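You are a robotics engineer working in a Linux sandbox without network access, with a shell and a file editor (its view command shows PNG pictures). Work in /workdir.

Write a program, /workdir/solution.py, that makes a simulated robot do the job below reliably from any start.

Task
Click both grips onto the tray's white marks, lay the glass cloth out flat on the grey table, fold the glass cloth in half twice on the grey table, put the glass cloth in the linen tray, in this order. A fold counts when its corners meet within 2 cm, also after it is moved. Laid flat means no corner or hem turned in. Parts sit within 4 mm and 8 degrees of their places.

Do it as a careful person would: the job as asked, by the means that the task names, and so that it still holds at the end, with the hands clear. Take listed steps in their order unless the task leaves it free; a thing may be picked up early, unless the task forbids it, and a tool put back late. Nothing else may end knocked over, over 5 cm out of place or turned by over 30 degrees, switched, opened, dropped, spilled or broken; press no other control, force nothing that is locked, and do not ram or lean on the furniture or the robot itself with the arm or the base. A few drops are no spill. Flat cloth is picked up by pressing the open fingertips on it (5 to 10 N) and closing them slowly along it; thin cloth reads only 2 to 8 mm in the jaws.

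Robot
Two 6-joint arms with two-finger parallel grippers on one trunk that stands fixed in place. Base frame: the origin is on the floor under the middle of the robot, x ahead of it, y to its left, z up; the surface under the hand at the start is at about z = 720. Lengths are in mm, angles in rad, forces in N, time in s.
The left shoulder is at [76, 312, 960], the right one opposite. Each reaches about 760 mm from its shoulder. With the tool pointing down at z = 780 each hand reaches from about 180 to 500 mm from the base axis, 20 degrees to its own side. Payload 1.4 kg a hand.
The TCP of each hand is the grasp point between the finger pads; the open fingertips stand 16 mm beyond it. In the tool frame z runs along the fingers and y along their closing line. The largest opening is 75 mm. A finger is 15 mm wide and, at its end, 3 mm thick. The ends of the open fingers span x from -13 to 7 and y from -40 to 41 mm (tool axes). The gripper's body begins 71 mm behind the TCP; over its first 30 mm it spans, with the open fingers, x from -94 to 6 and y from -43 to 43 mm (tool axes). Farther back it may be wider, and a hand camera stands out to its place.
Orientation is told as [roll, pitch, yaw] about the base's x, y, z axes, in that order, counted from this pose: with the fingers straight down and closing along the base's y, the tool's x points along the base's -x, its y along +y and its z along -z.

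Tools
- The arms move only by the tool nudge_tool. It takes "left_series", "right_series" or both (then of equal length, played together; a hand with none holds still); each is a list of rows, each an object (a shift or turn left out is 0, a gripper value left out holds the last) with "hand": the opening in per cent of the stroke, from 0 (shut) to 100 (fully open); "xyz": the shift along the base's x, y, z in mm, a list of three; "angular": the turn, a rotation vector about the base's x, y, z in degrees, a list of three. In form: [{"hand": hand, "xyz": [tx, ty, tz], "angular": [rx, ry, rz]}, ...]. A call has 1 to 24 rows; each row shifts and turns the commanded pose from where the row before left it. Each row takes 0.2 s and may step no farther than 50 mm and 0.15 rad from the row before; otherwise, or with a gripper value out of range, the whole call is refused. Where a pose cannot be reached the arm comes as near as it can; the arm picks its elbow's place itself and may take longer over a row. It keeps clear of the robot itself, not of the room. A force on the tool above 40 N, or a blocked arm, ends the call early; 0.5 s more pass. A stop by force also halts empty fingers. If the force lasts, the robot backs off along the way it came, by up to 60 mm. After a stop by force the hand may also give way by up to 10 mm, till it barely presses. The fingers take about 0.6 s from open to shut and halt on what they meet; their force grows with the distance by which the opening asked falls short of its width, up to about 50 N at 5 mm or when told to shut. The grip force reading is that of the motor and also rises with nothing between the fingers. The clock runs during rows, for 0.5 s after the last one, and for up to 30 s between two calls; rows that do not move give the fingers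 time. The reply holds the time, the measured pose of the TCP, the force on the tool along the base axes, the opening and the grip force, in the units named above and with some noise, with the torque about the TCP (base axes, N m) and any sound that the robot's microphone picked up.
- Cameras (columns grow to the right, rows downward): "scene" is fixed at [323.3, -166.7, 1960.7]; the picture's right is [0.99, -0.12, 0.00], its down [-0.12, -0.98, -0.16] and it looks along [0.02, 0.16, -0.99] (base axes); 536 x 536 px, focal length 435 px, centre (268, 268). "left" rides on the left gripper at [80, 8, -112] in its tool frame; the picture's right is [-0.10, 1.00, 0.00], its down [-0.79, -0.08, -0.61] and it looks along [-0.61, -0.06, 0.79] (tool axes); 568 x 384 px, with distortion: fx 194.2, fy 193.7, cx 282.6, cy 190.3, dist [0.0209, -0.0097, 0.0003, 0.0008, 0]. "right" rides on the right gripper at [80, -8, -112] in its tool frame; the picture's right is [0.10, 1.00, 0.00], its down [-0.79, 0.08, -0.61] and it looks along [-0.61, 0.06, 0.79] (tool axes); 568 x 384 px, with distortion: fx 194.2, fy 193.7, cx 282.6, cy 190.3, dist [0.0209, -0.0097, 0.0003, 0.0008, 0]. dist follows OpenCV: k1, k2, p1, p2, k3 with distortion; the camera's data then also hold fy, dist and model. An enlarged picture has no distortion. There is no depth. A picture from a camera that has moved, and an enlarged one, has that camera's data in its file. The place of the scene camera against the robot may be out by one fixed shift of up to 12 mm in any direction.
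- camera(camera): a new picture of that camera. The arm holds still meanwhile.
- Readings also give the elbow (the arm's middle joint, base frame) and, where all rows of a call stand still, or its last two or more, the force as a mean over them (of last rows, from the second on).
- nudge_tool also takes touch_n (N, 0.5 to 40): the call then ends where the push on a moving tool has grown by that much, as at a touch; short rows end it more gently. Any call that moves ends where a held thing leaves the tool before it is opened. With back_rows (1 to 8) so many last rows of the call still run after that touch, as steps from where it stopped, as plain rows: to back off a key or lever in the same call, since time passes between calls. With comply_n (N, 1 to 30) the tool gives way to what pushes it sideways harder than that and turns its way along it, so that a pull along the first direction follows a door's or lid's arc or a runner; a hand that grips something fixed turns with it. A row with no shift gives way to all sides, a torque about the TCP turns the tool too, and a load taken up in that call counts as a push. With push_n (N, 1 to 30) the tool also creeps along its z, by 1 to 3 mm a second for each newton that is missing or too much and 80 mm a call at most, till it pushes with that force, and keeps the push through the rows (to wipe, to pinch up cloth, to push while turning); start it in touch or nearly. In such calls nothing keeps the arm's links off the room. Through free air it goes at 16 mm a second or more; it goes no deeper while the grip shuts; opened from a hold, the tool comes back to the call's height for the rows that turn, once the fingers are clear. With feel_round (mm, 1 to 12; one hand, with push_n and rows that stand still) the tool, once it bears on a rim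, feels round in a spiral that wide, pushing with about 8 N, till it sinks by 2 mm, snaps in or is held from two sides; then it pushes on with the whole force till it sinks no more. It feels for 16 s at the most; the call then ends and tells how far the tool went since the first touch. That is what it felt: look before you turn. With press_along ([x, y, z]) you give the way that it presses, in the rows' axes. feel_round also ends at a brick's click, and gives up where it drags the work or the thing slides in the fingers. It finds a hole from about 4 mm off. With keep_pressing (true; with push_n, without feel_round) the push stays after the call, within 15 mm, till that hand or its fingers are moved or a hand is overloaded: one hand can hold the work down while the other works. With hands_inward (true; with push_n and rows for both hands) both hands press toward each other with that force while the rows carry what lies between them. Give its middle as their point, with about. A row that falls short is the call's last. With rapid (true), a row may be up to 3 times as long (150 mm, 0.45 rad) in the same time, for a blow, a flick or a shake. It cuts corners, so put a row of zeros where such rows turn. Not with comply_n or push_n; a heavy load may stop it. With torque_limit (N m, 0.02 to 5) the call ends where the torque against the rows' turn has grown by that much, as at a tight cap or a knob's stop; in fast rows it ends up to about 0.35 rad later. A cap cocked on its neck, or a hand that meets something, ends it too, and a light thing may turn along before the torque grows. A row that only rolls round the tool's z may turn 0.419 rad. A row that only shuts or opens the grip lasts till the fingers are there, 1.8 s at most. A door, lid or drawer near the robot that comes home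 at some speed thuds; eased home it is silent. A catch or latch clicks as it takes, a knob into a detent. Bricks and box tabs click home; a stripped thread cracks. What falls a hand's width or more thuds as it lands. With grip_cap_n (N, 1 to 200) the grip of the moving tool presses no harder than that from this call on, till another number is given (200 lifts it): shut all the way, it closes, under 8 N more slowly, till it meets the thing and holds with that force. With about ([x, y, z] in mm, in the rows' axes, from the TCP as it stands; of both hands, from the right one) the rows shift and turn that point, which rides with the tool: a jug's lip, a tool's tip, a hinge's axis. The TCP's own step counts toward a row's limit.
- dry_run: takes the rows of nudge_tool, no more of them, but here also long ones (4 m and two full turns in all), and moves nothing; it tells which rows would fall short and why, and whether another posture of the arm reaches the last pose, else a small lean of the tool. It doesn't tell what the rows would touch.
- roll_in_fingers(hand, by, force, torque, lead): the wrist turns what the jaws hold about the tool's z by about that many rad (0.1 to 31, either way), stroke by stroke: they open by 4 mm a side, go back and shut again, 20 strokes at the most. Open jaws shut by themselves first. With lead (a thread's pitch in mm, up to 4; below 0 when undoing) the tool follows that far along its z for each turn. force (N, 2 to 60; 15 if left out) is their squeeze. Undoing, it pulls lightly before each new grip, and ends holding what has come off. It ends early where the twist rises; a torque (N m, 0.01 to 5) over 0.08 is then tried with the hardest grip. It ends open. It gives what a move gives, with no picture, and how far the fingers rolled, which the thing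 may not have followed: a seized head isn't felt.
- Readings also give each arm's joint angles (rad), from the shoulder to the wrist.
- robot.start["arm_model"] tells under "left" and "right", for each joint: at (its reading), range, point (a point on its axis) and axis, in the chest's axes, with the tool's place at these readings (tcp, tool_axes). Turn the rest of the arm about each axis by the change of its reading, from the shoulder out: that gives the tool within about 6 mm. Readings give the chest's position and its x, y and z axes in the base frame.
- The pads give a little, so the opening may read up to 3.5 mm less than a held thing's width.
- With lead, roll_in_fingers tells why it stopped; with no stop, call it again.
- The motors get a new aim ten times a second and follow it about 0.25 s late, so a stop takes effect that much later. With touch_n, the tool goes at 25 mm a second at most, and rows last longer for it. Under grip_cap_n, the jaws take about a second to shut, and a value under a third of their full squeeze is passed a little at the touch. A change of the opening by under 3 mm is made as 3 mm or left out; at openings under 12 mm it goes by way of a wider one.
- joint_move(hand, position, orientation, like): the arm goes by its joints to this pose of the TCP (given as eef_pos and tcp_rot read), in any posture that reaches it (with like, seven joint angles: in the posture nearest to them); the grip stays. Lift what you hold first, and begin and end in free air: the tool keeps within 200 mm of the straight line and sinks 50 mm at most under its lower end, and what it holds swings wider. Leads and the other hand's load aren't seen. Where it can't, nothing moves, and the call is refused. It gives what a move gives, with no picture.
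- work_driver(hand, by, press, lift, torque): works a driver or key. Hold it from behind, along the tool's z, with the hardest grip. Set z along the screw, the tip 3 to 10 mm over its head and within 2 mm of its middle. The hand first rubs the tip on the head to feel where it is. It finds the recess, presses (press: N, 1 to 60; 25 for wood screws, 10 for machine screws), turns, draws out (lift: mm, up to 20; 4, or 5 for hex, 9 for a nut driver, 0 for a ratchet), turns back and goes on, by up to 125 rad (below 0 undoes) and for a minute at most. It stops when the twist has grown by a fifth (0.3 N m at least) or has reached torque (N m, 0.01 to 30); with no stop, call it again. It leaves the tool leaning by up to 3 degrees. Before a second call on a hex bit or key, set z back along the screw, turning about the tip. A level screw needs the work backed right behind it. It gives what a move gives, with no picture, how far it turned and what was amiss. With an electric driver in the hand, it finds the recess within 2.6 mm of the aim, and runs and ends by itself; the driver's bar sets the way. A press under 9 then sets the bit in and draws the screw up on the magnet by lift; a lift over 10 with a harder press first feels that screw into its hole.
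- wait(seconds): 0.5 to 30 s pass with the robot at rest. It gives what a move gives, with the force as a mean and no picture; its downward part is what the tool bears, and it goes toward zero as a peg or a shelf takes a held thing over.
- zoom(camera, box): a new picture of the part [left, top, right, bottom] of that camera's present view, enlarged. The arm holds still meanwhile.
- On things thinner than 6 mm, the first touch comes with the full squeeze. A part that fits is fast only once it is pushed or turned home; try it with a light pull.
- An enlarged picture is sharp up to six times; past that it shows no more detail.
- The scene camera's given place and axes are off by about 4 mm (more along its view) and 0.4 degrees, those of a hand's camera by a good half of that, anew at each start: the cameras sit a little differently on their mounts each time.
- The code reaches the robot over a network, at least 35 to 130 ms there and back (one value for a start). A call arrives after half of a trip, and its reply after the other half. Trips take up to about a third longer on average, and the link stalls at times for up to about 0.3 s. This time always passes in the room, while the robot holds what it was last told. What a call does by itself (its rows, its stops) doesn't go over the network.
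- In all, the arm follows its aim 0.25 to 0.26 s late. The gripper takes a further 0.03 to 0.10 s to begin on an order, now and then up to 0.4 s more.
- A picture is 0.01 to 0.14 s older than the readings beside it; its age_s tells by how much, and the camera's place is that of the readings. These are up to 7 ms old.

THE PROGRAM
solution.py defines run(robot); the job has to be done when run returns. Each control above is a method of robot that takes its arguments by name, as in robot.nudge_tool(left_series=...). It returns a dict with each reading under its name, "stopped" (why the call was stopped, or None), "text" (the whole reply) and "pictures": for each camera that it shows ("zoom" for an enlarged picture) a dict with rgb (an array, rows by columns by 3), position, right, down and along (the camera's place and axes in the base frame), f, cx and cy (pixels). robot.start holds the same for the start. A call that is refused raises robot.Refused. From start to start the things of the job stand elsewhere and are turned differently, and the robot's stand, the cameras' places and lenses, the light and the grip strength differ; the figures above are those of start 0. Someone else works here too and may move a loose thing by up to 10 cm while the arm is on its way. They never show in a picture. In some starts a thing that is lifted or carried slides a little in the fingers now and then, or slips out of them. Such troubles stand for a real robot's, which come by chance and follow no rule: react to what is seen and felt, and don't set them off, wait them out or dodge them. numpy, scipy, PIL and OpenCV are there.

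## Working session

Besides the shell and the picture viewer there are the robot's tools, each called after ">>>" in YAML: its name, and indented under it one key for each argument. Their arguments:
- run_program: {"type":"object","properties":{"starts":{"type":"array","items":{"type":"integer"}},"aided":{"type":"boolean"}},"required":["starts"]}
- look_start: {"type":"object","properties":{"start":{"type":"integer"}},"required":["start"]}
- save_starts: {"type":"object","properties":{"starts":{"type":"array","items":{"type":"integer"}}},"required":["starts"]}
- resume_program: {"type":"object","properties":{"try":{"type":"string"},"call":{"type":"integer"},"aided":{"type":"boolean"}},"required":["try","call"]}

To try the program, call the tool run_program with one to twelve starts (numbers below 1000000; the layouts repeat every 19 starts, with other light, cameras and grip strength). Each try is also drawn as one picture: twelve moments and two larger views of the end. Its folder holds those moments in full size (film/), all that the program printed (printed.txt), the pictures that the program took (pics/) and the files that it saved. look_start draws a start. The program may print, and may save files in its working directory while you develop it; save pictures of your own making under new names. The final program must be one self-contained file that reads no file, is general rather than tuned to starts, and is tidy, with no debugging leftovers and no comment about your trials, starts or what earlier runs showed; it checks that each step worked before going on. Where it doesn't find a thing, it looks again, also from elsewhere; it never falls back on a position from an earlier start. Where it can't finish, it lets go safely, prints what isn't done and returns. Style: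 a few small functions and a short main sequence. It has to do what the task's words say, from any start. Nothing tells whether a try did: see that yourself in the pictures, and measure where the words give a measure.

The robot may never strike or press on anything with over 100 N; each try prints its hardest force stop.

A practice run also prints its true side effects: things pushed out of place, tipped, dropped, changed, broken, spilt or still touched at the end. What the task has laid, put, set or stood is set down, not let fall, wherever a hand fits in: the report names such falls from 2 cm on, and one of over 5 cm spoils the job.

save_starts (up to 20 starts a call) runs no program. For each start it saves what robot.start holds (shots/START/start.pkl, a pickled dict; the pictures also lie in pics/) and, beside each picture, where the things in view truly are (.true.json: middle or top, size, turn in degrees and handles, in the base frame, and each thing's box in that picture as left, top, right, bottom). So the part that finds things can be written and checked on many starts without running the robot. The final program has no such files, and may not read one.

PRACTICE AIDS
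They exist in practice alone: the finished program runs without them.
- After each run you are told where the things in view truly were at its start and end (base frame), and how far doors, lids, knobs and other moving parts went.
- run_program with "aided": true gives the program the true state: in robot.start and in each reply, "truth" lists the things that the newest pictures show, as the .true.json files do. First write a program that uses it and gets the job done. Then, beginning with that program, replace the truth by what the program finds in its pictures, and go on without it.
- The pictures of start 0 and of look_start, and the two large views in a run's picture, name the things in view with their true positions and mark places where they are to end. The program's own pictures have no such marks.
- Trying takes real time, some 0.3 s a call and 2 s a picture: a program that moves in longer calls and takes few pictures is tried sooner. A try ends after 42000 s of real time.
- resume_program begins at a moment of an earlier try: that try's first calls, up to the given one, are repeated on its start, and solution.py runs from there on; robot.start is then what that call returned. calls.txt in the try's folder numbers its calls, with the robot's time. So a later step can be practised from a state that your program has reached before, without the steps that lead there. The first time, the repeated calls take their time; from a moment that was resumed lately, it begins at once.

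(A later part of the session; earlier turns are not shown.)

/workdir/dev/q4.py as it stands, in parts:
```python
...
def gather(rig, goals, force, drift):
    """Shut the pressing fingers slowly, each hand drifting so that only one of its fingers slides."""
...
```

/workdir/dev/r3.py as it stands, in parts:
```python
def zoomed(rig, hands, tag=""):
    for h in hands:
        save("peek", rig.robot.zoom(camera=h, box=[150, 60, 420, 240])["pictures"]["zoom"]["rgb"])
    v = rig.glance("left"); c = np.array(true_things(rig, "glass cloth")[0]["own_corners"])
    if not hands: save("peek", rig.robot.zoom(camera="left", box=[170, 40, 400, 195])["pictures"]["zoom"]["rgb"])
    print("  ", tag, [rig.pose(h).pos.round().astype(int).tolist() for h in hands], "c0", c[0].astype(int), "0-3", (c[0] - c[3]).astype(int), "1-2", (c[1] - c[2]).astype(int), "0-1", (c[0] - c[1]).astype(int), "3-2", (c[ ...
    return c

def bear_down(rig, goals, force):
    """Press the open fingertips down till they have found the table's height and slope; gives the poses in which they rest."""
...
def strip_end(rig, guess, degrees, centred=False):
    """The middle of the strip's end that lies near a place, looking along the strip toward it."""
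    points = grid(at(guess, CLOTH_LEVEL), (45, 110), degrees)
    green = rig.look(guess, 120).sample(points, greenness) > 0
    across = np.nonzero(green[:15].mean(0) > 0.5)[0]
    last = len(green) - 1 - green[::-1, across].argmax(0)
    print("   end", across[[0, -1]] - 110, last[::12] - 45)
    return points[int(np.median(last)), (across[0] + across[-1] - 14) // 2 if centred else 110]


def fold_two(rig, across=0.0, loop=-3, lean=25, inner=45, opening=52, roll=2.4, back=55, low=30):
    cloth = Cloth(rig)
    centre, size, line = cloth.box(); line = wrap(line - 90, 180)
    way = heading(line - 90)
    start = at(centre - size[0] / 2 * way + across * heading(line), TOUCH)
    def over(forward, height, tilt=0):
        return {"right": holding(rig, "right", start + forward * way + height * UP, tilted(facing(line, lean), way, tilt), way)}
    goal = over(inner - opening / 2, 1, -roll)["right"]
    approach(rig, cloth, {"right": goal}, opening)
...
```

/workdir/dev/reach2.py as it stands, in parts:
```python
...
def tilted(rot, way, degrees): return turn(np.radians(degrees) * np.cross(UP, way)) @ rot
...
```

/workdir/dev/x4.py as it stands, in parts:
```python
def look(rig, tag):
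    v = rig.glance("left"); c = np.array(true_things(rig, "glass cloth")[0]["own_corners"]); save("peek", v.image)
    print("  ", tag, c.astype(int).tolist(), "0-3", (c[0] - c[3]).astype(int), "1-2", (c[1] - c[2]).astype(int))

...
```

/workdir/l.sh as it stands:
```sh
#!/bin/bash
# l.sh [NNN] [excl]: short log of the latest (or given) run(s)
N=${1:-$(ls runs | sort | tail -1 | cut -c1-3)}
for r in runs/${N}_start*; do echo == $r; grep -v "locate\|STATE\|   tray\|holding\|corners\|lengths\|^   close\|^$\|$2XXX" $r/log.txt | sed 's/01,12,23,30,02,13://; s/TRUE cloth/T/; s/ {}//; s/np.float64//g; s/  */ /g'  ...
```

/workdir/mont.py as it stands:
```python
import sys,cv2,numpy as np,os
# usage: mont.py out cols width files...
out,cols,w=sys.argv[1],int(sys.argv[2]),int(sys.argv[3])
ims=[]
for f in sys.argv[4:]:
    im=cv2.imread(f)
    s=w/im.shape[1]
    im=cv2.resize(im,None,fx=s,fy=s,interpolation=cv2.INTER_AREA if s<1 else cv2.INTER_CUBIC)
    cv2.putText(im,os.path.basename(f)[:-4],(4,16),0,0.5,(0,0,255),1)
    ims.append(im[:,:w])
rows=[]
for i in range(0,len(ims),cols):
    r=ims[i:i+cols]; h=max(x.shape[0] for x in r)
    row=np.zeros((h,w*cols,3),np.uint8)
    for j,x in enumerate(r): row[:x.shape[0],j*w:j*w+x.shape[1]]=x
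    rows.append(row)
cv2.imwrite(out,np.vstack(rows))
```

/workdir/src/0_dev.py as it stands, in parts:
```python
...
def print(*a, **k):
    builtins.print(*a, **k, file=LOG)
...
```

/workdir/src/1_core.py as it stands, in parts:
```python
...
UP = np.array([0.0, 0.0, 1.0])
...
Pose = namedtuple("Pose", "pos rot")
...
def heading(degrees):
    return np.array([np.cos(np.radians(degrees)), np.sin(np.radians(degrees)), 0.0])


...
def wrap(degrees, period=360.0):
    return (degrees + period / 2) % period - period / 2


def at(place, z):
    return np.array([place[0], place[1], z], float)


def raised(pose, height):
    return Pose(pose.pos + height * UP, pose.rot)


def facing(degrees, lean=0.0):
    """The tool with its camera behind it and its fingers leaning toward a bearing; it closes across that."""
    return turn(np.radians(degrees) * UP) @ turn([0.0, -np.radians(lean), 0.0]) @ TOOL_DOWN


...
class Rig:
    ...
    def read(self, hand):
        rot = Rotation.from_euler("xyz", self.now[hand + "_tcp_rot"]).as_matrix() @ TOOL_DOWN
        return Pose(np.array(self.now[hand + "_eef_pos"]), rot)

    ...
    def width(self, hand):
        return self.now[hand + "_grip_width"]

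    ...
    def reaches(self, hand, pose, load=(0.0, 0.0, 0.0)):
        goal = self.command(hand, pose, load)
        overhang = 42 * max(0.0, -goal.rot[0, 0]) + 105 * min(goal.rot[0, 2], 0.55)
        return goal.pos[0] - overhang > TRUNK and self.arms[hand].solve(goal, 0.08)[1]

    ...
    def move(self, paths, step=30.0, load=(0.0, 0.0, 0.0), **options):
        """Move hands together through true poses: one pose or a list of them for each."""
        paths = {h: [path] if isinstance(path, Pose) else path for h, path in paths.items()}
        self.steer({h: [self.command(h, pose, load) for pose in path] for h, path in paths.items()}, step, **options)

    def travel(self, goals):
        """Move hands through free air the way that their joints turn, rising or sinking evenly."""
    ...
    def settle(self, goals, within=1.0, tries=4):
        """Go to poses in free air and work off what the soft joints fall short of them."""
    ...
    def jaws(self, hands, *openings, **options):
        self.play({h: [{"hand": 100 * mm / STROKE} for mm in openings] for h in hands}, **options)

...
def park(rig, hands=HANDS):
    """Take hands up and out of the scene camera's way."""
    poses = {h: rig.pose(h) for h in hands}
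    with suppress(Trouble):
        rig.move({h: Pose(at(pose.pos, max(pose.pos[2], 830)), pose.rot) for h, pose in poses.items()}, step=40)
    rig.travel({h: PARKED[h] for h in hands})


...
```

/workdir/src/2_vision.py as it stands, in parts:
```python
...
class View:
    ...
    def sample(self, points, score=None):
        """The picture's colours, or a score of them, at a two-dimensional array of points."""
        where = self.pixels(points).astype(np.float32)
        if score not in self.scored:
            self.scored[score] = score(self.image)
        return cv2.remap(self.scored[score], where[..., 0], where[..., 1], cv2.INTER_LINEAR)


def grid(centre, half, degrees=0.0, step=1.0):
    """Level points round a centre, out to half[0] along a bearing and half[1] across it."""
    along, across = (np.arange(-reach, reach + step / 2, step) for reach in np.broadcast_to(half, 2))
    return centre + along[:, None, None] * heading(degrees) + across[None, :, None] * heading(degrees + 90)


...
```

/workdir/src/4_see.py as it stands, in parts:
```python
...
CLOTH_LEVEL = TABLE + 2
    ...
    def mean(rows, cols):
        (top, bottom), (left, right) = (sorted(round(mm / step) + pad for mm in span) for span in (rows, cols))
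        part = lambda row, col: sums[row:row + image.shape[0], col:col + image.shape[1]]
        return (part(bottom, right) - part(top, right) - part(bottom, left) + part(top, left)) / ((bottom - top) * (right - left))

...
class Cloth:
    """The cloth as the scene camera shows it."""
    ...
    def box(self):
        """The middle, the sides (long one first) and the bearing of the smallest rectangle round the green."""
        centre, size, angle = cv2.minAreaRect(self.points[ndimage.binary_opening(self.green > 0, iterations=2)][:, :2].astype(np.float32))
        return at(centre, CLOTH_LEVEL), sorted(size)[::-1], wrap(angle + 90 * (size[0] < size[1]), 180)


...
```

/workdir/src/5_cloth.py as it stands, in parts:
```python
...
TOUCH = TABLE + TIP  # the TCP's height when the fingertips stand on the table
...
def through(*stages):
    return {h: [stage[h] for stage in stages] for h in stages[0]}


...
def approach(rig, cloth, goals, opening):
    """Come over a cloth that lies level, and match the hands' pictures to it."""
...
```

```bash
cd /workdir && python3 - <<'E'
s = open("dev/r3.py").read()
s = s[:s.index("def fold_two")] + '''
def fold_two(rig, across=0.0, loop=-5, lean=15, inner=45, opening=52, roll=2.4, low=45, lift=210):
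    cloth = Cloth(rig)
    centre, size, line = cloth.box(); line = wrap(line - 90, 180)
    way = heading(line + 90)
    start = at(centre - size[0] / 2 * way + across * heading(line), TOUCH)
    def over(forward, height, tilt=0, x=0):
        for t in np.arange(tilt, -60, -4):
            pose = Pose(start + forward * way + height * UP + x * heading(line), tilted(facing(line, lean), way, t))
            if rig.reaches("right", pose):
                if t != tilt: print("      tilt", forward, height, t)
                return {"right": pose}
    goal = over(inner - opening / 2, 1, -roll)["right"]
    approach(rig, cloth, {"right": goal}, opening)
    rig.settle({"right": raised(goal, 8)}, within=1.0)
    rig.move({"right": raised(goal, 1)}, step=8)
    goals = bear_down(rig, {"right": goal}, 12); zoomed(rig, goals, "pressed")
    gather(rig, goals, 10); goal = goals["right"]
    rig.move({"right": [goal, raised(goal, 25)]}, step=15)
    zoomed(rig, goals, f"pinched {rig.width('right')}")
    rig.move(through(over(20, 70, 35), over(20, 130, 60), over(20, lift, 75), over(70, lift - 15, 75)), step=20); zoomed(rig, goals, "top")
    points = grid(at(start + 380 * way, CLOTH_LEVEL), (170, 120), line + 90, 2)
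    green = ndimage.binary_opening(rig.look(points[85, 60], 170).sample(points, greenness) > 0)
    tips = points[green]; far = tips[(tips @ way) > (tips @ way).max() - 25].mean(0) + 12 * way
    far = strip_end(rig, far, line + 90, True)
    end = (far - start) @ way; start += ((far - start) @ heading(line) + across) * heading(line)
    print("   far end", far, end)
    rig.travel({"left": Pose(np.array([300., 200., 860.]), facing(-60, 40))})
    rig.move(through(over(end - 247, 180, 75), over(end - 190, 160, 75), over(end - 130, 120, 70)), step=15); zoomed(rig, goals, "mid")
    forward = end - 60
    for _ in range(5):
        rig.move(over(forward, 60, 55), step=15)
        points = grid(at(far - size[0] / 2 * way, CLOTH_LEVEL + 4), (50, 70), line - 90)
        green = rig.look(points[50, 70], 120).sample(points, greenness) > 0
        lasts = (len(green) - 1 - green[::-1].argmax(0) - 50.0)[green[:10].mean(0) > 0.8]
        print("   at", round(forward - end), "fold", lasts[::20])
        excess = np.percentile(lasts, 60) - loop
        if excess < 2.5: break
        forward += np.clip(1.5 * excess, 7, 30)
    zoomed(rig, [], "low")
    rig.move(over(forward + 3, low, 55), step=12)
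    rig.jaws(["right"], 50, 50); zoomed(rig, [], "opened")
    rig.move(through(over(forward + 35, low + 10, 55), over(forward + 45, 90, 55)), step=10)
    park(rig)
'''
s = s.replace("(across[0] + across[-1] - 14) // 2", "(across[0] + across[-1] + 14) // 2")
open("dev/r4.py", "w").write(s)
E
./x4.py r4 "lambda rig: fold_two(rig, across=-3)" 076_start12:-1 077_start3:-1 078_start9:-1
cat > r3.sh <<'E'
#!/bin/bash
# r3.sh "pics glob" cols width RUN... : short logs and montage
g=$1; c=$2; w=$3; shift 3
for r in "$@"; do W=200 ./l.sh $r "felt\| end \|pressed\|centre\|^   box" | awk '!/^ T /{print} /^ T /{t=$0} END{print t}'; done
python3 mont.py m.png $c $w $(for r in "$@"; do ls runs/${r}_*/$g; ls runs/${r}_*/d*cloth.png | tail -1; done)
E
chmod +x r3.sh; sed -i 's/\\|\$2XXX/\\|${2:-XXX}/' l.sh; cat l.sh | tail -1 | cut -c1-200
```

```text
076_start12 resume at ['215', '247.7', 's', 'nudge_tool']
077_start3 resume at ['239', '267.1', 's', 'nudge_tool']
078_start9 resume at ['265', '342.3', 's', 'nudge_tool']
built
for r in runs/${N}_start*; do echo == $r; grep -v "locate\|STATE\|   tray\|holding\|corners\|lengths\|^   close\|^$\|${2:-XXX}" $r/log.txt | sed 's/01,12,23,30,02,13://; s/TRUE cloth/T/; s/ {}//; s/np
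```

>>> resume_program:
  try: "076_start12"
  call: 215
  aided: true

```text
start 12: the program ran to its end; ended at 292 s after 51 calls; force stops 0; side effects: none; picture: runs/093_start12/film.png
truly, at the start (base frame, mm): linen tray middle [499.0, 259.0, 740.0], turned -95.0 degrees; tray grip middle [451.0, 283.0, 736.0], turned -95.0 degrees; tray grip middle [547.0, 234.0, 736.0], turned -95.0 degrees; glass cloth middle [539.0, -268.0, 738.0], its own corners [[484.0, -154.0, 721.0], [626.0, -178.0, 721.0], [532.0, -300.0, 743.0], [375.0, -360.0, 722.0]], 30% lying open; grey table top [647.0, -61.0, 720.0], turned -90.0 degrees; linen tray top [499.0, 259.0, 725.0], turned -5.0 degrees
truly, at the end (base frame, mm): linen tray middle [490.0, 266.0, 740.0], turned -94.0 degrees; tray grip middle [328.0, 278.0, 759.0], turned -95.0 degrees; tray grip middle [653.0, 253.0, 759.0], turned -94.0 degrees; glass cloth middle [446.0, -194.0, 726.0], its own corners [[362.0, -81.0, 721.0], [373.0, -83.0, 721.0], [377.0, -87.0, 753.0], [387.0, -76.0, 737.0]], 24% lying open; grey table top [647.0, -61.0, 720.0], turned -90.0 degrees; linen tray top [490.0, 266.0, 725.0], turned -4.0 degrees
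```

>>> resume_program:
  try: "077_start3"
  call: 239
  aided: true

```text
start 3: the program ran to its end; ended at 309 s after 47 calls; force stops 0; side effects: none; picture: runs/094_start3/film.png
truly, at the start (base frame, mm): linen tray middle [454.0, 299.0, 740.0], turned -93.0 degrees; tray grip middle [405.0, 321.0, 736.0], turned -93.0 degrees; tray grip middle [503.0, 276.0, 736.0], turned -93.0 degrees; glass cloth middle [489.0, -218.0, 738.0], its own corners [[434.0, -104.0, 721.0], [576.0, -128.0, 721.0], [482.0, -250.0, 743.0], [325.0, -310.0, 722.0]], 30% lying open; grey table top [597.0, -11.0, 720.0], turned -90.0 degrees; linen tray top [454.0, 299.0, 725.0], turned -3.0 degrees
truly, at the end (base frame, mm): linen tray middle [441.0, 304.0, 740.0], turned -93.0 degrees; tray grip middle [278.0, 311.0, 759.0], turned -93.0 degrees; tray grip middle [604.0, 296.0, 759.0], turned -93.0 degrees; glass cloth middle [445.0, -145.0, 724.0], its own corners [[360.0, -35.0, 723.0], [365.0, -38.0, 721.0], [365.0, -55.0, 753.0], [372.0, -26.0, 731.0]], 26% lying open; grey table top [597.0, -11.0, 720.0], turned -90.0 degrees; linen tray top [441.0, 304.0, 725.0], turned -3.0 degrees
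```

```bash
cd /workdir && ./r3.sh "d00[5-9]_peek.png" 6 270 093 094
```

```text
== runs/093_start12
 pinched 4.3 [[433, -388, 761]] c0 [364 56 721] 0-3 [ 0 489 -12] 1-2 [ 5 491 0] 0-1 [-11 3 0] 3-2 [-6 5 12]
 top [[438, -338, 930]] c0 [363 -82 721] 0-3 [ 3 289 -195] 1-2 [ -2 310 -179] 0-1 [-11 1 0] 3-2 [-16 22 16]
 tilt 158.24769433465087 160 67
 tilt 218.24769433465087 120 58
 mid [[440, -191, 858]] c0 [363 -82 721] 0-3 [ -6 133 -104] 1-2 [ -4 149 -91] 0-1 [-11 1 0] 3-2 [-9 17 13]
 tilt 288.2476943346509 60 47
 at -60 fold [13. 13. 12. 10. 7. 5. 4.]
 tilt 312.2476943346509 60 43
 at -36 fold [-3. -1. -2. -3. -5. -7. -8.]
 tilt 319.2476943346509 60 39
 at -29 fold [-1. -1. -2. -3. -5. -7. -9.]
 tilt 326.2476943346509 60 39
 at -22 fold [-10. -10. -10. -11. -13. -15. -17.]
 low [] c0 [363 -82 721] 0-3 [ -8 21 -56] 1-2 [ 3 42 -49] 0-1 [-11 1 0] 3-2 [ 0 22 7]
 tilt 329.2476943346509 45 39
 opened [] c0 [362 -81 722] 0-3 [-23 -2 -15] 1-2 [ -8 34 -28] 0-1 [-11 2 1] 3-2 [ 4 38 -12]
 tilt 361.2476943346509 55 31
 tilt 371.2476943346509 90 27
 T [[362, -81, 721], [373, -83, 721], [377, -87, 753], [387, -76, 737]] 0.24 767.0 [11.2 32.5 21.8 30.1 35.8 22.4]
== runs/094_start3
 pinched 4.2 [[450, -367, 756]] c0 [356 96 723] 0-3 [-31 481 -18] 1-2 [-23 488 0] 0-1 [-5 2 2] 3-2 [ 3 9 20]
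 top [[453, -319, 929]] c0 [360 -36 723] 0-3 [ -53 251 -159] 1-2 [ -19 316 -207] 0-1 [-5 2 2] 3-2 [ 29 67 -46]
 tilt 108.03739445114593 180 71
 tilt 165.03739445114593 160 63
 tilt 225.03739445114593 120 54
 mid [[445, -167, 856]] c0 [360 -36 723] 0-3 [-55 83 -92] 1-2 [ -9 152 -98] 0-1 [-5 2 2] 3-2 [41 71 -4]
 tilt 295.03739445114593 60 43
 at -60 fold [18. 17. 16. 15. 13. 11. 10.]
 tilt 325.03739445114593 60 35
 at -30 fold [ 2. 1. 0. 0. -3. -4. -6.]
 tilt 332.53739445114593 60 35
 at -22 fold [ -5. -5. -6. -7. -8. -9. -10.]
 low [] c0 [360 -36 723] 0-3 [-32 -3 -29] 1-2 [ -1 45 -44] 0-1 [-5 2 2] 3-2 [ 26 50 -13]
 tilt 335.53739445114593 45 35
 opened [] c0 [360 -35 723] 0-3 [-16 -8 -9] 1-2 [ -8 47 -24] 0-1 [-5 3 2] 3-2 [ 3 58 -13]
 tilt 367.53739445114593 55 27
 tilt 377.53739445114593 90 23
 T [[360, -35, 723], [365, -38, 721], [365, -55, 753], [372, -26, 731]] 0.26 754.0 [ 6.2 36.2 37.1 17. 36.4 17.1]
```

View /workdir/m.png

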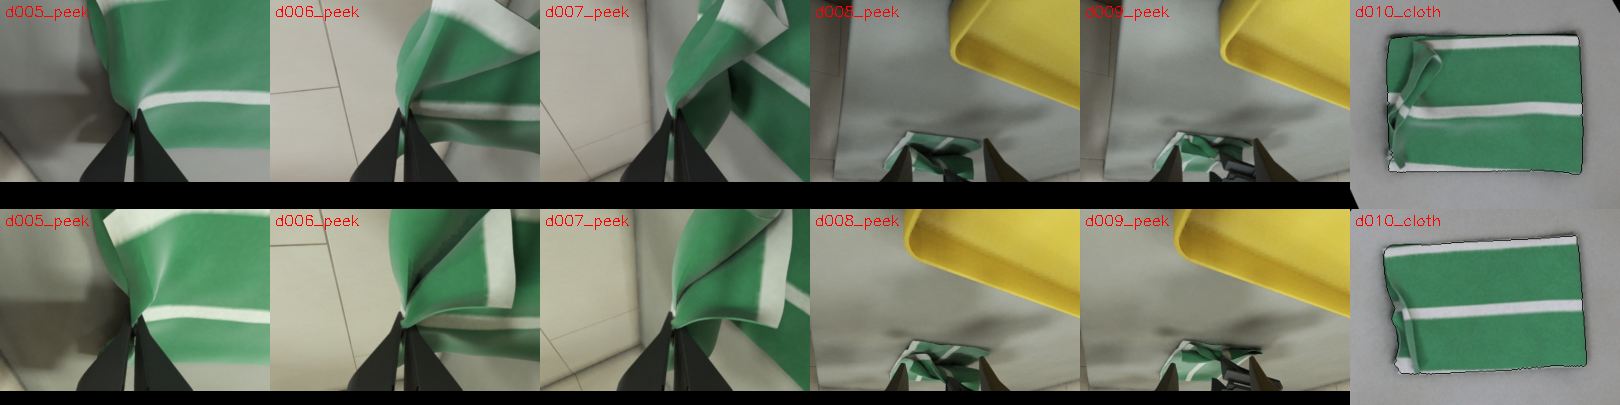

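```bash
cd /workdir; ls src dev | tr '\n' ' '
```

```text
dev: _v.py act.py c1.py c2.py c3.py c4.py c5.py c6.py c7.py e1.py e2.py e3.py e4.py e5.py e6.py f1.py fitcal.py fitcal2.py g1.py g2.py k1.py k2.py k3.py k4.py k5.py k6.py kin.py lib.py p1.py p2.py p3.py q1.py q2.py q3.py q4.py q5.py q6.py r1.py r2.py r3.py r4.py reach2.py reach3.py s1.py s2.py s3.py s4.py t1.py t2.py t3.py v1.py v2.py vis.py x1.py x2.py x3.py x4.py x5.py y1.py y2.py y3.py y4.py y5.py y6.py y7.py y8.py y9.py z1.py z2.py  src: 0_dev.py 1_core.py 2_vision.py 3_tray.py 4_see.py 5_cloth.py 6_main.py 
```

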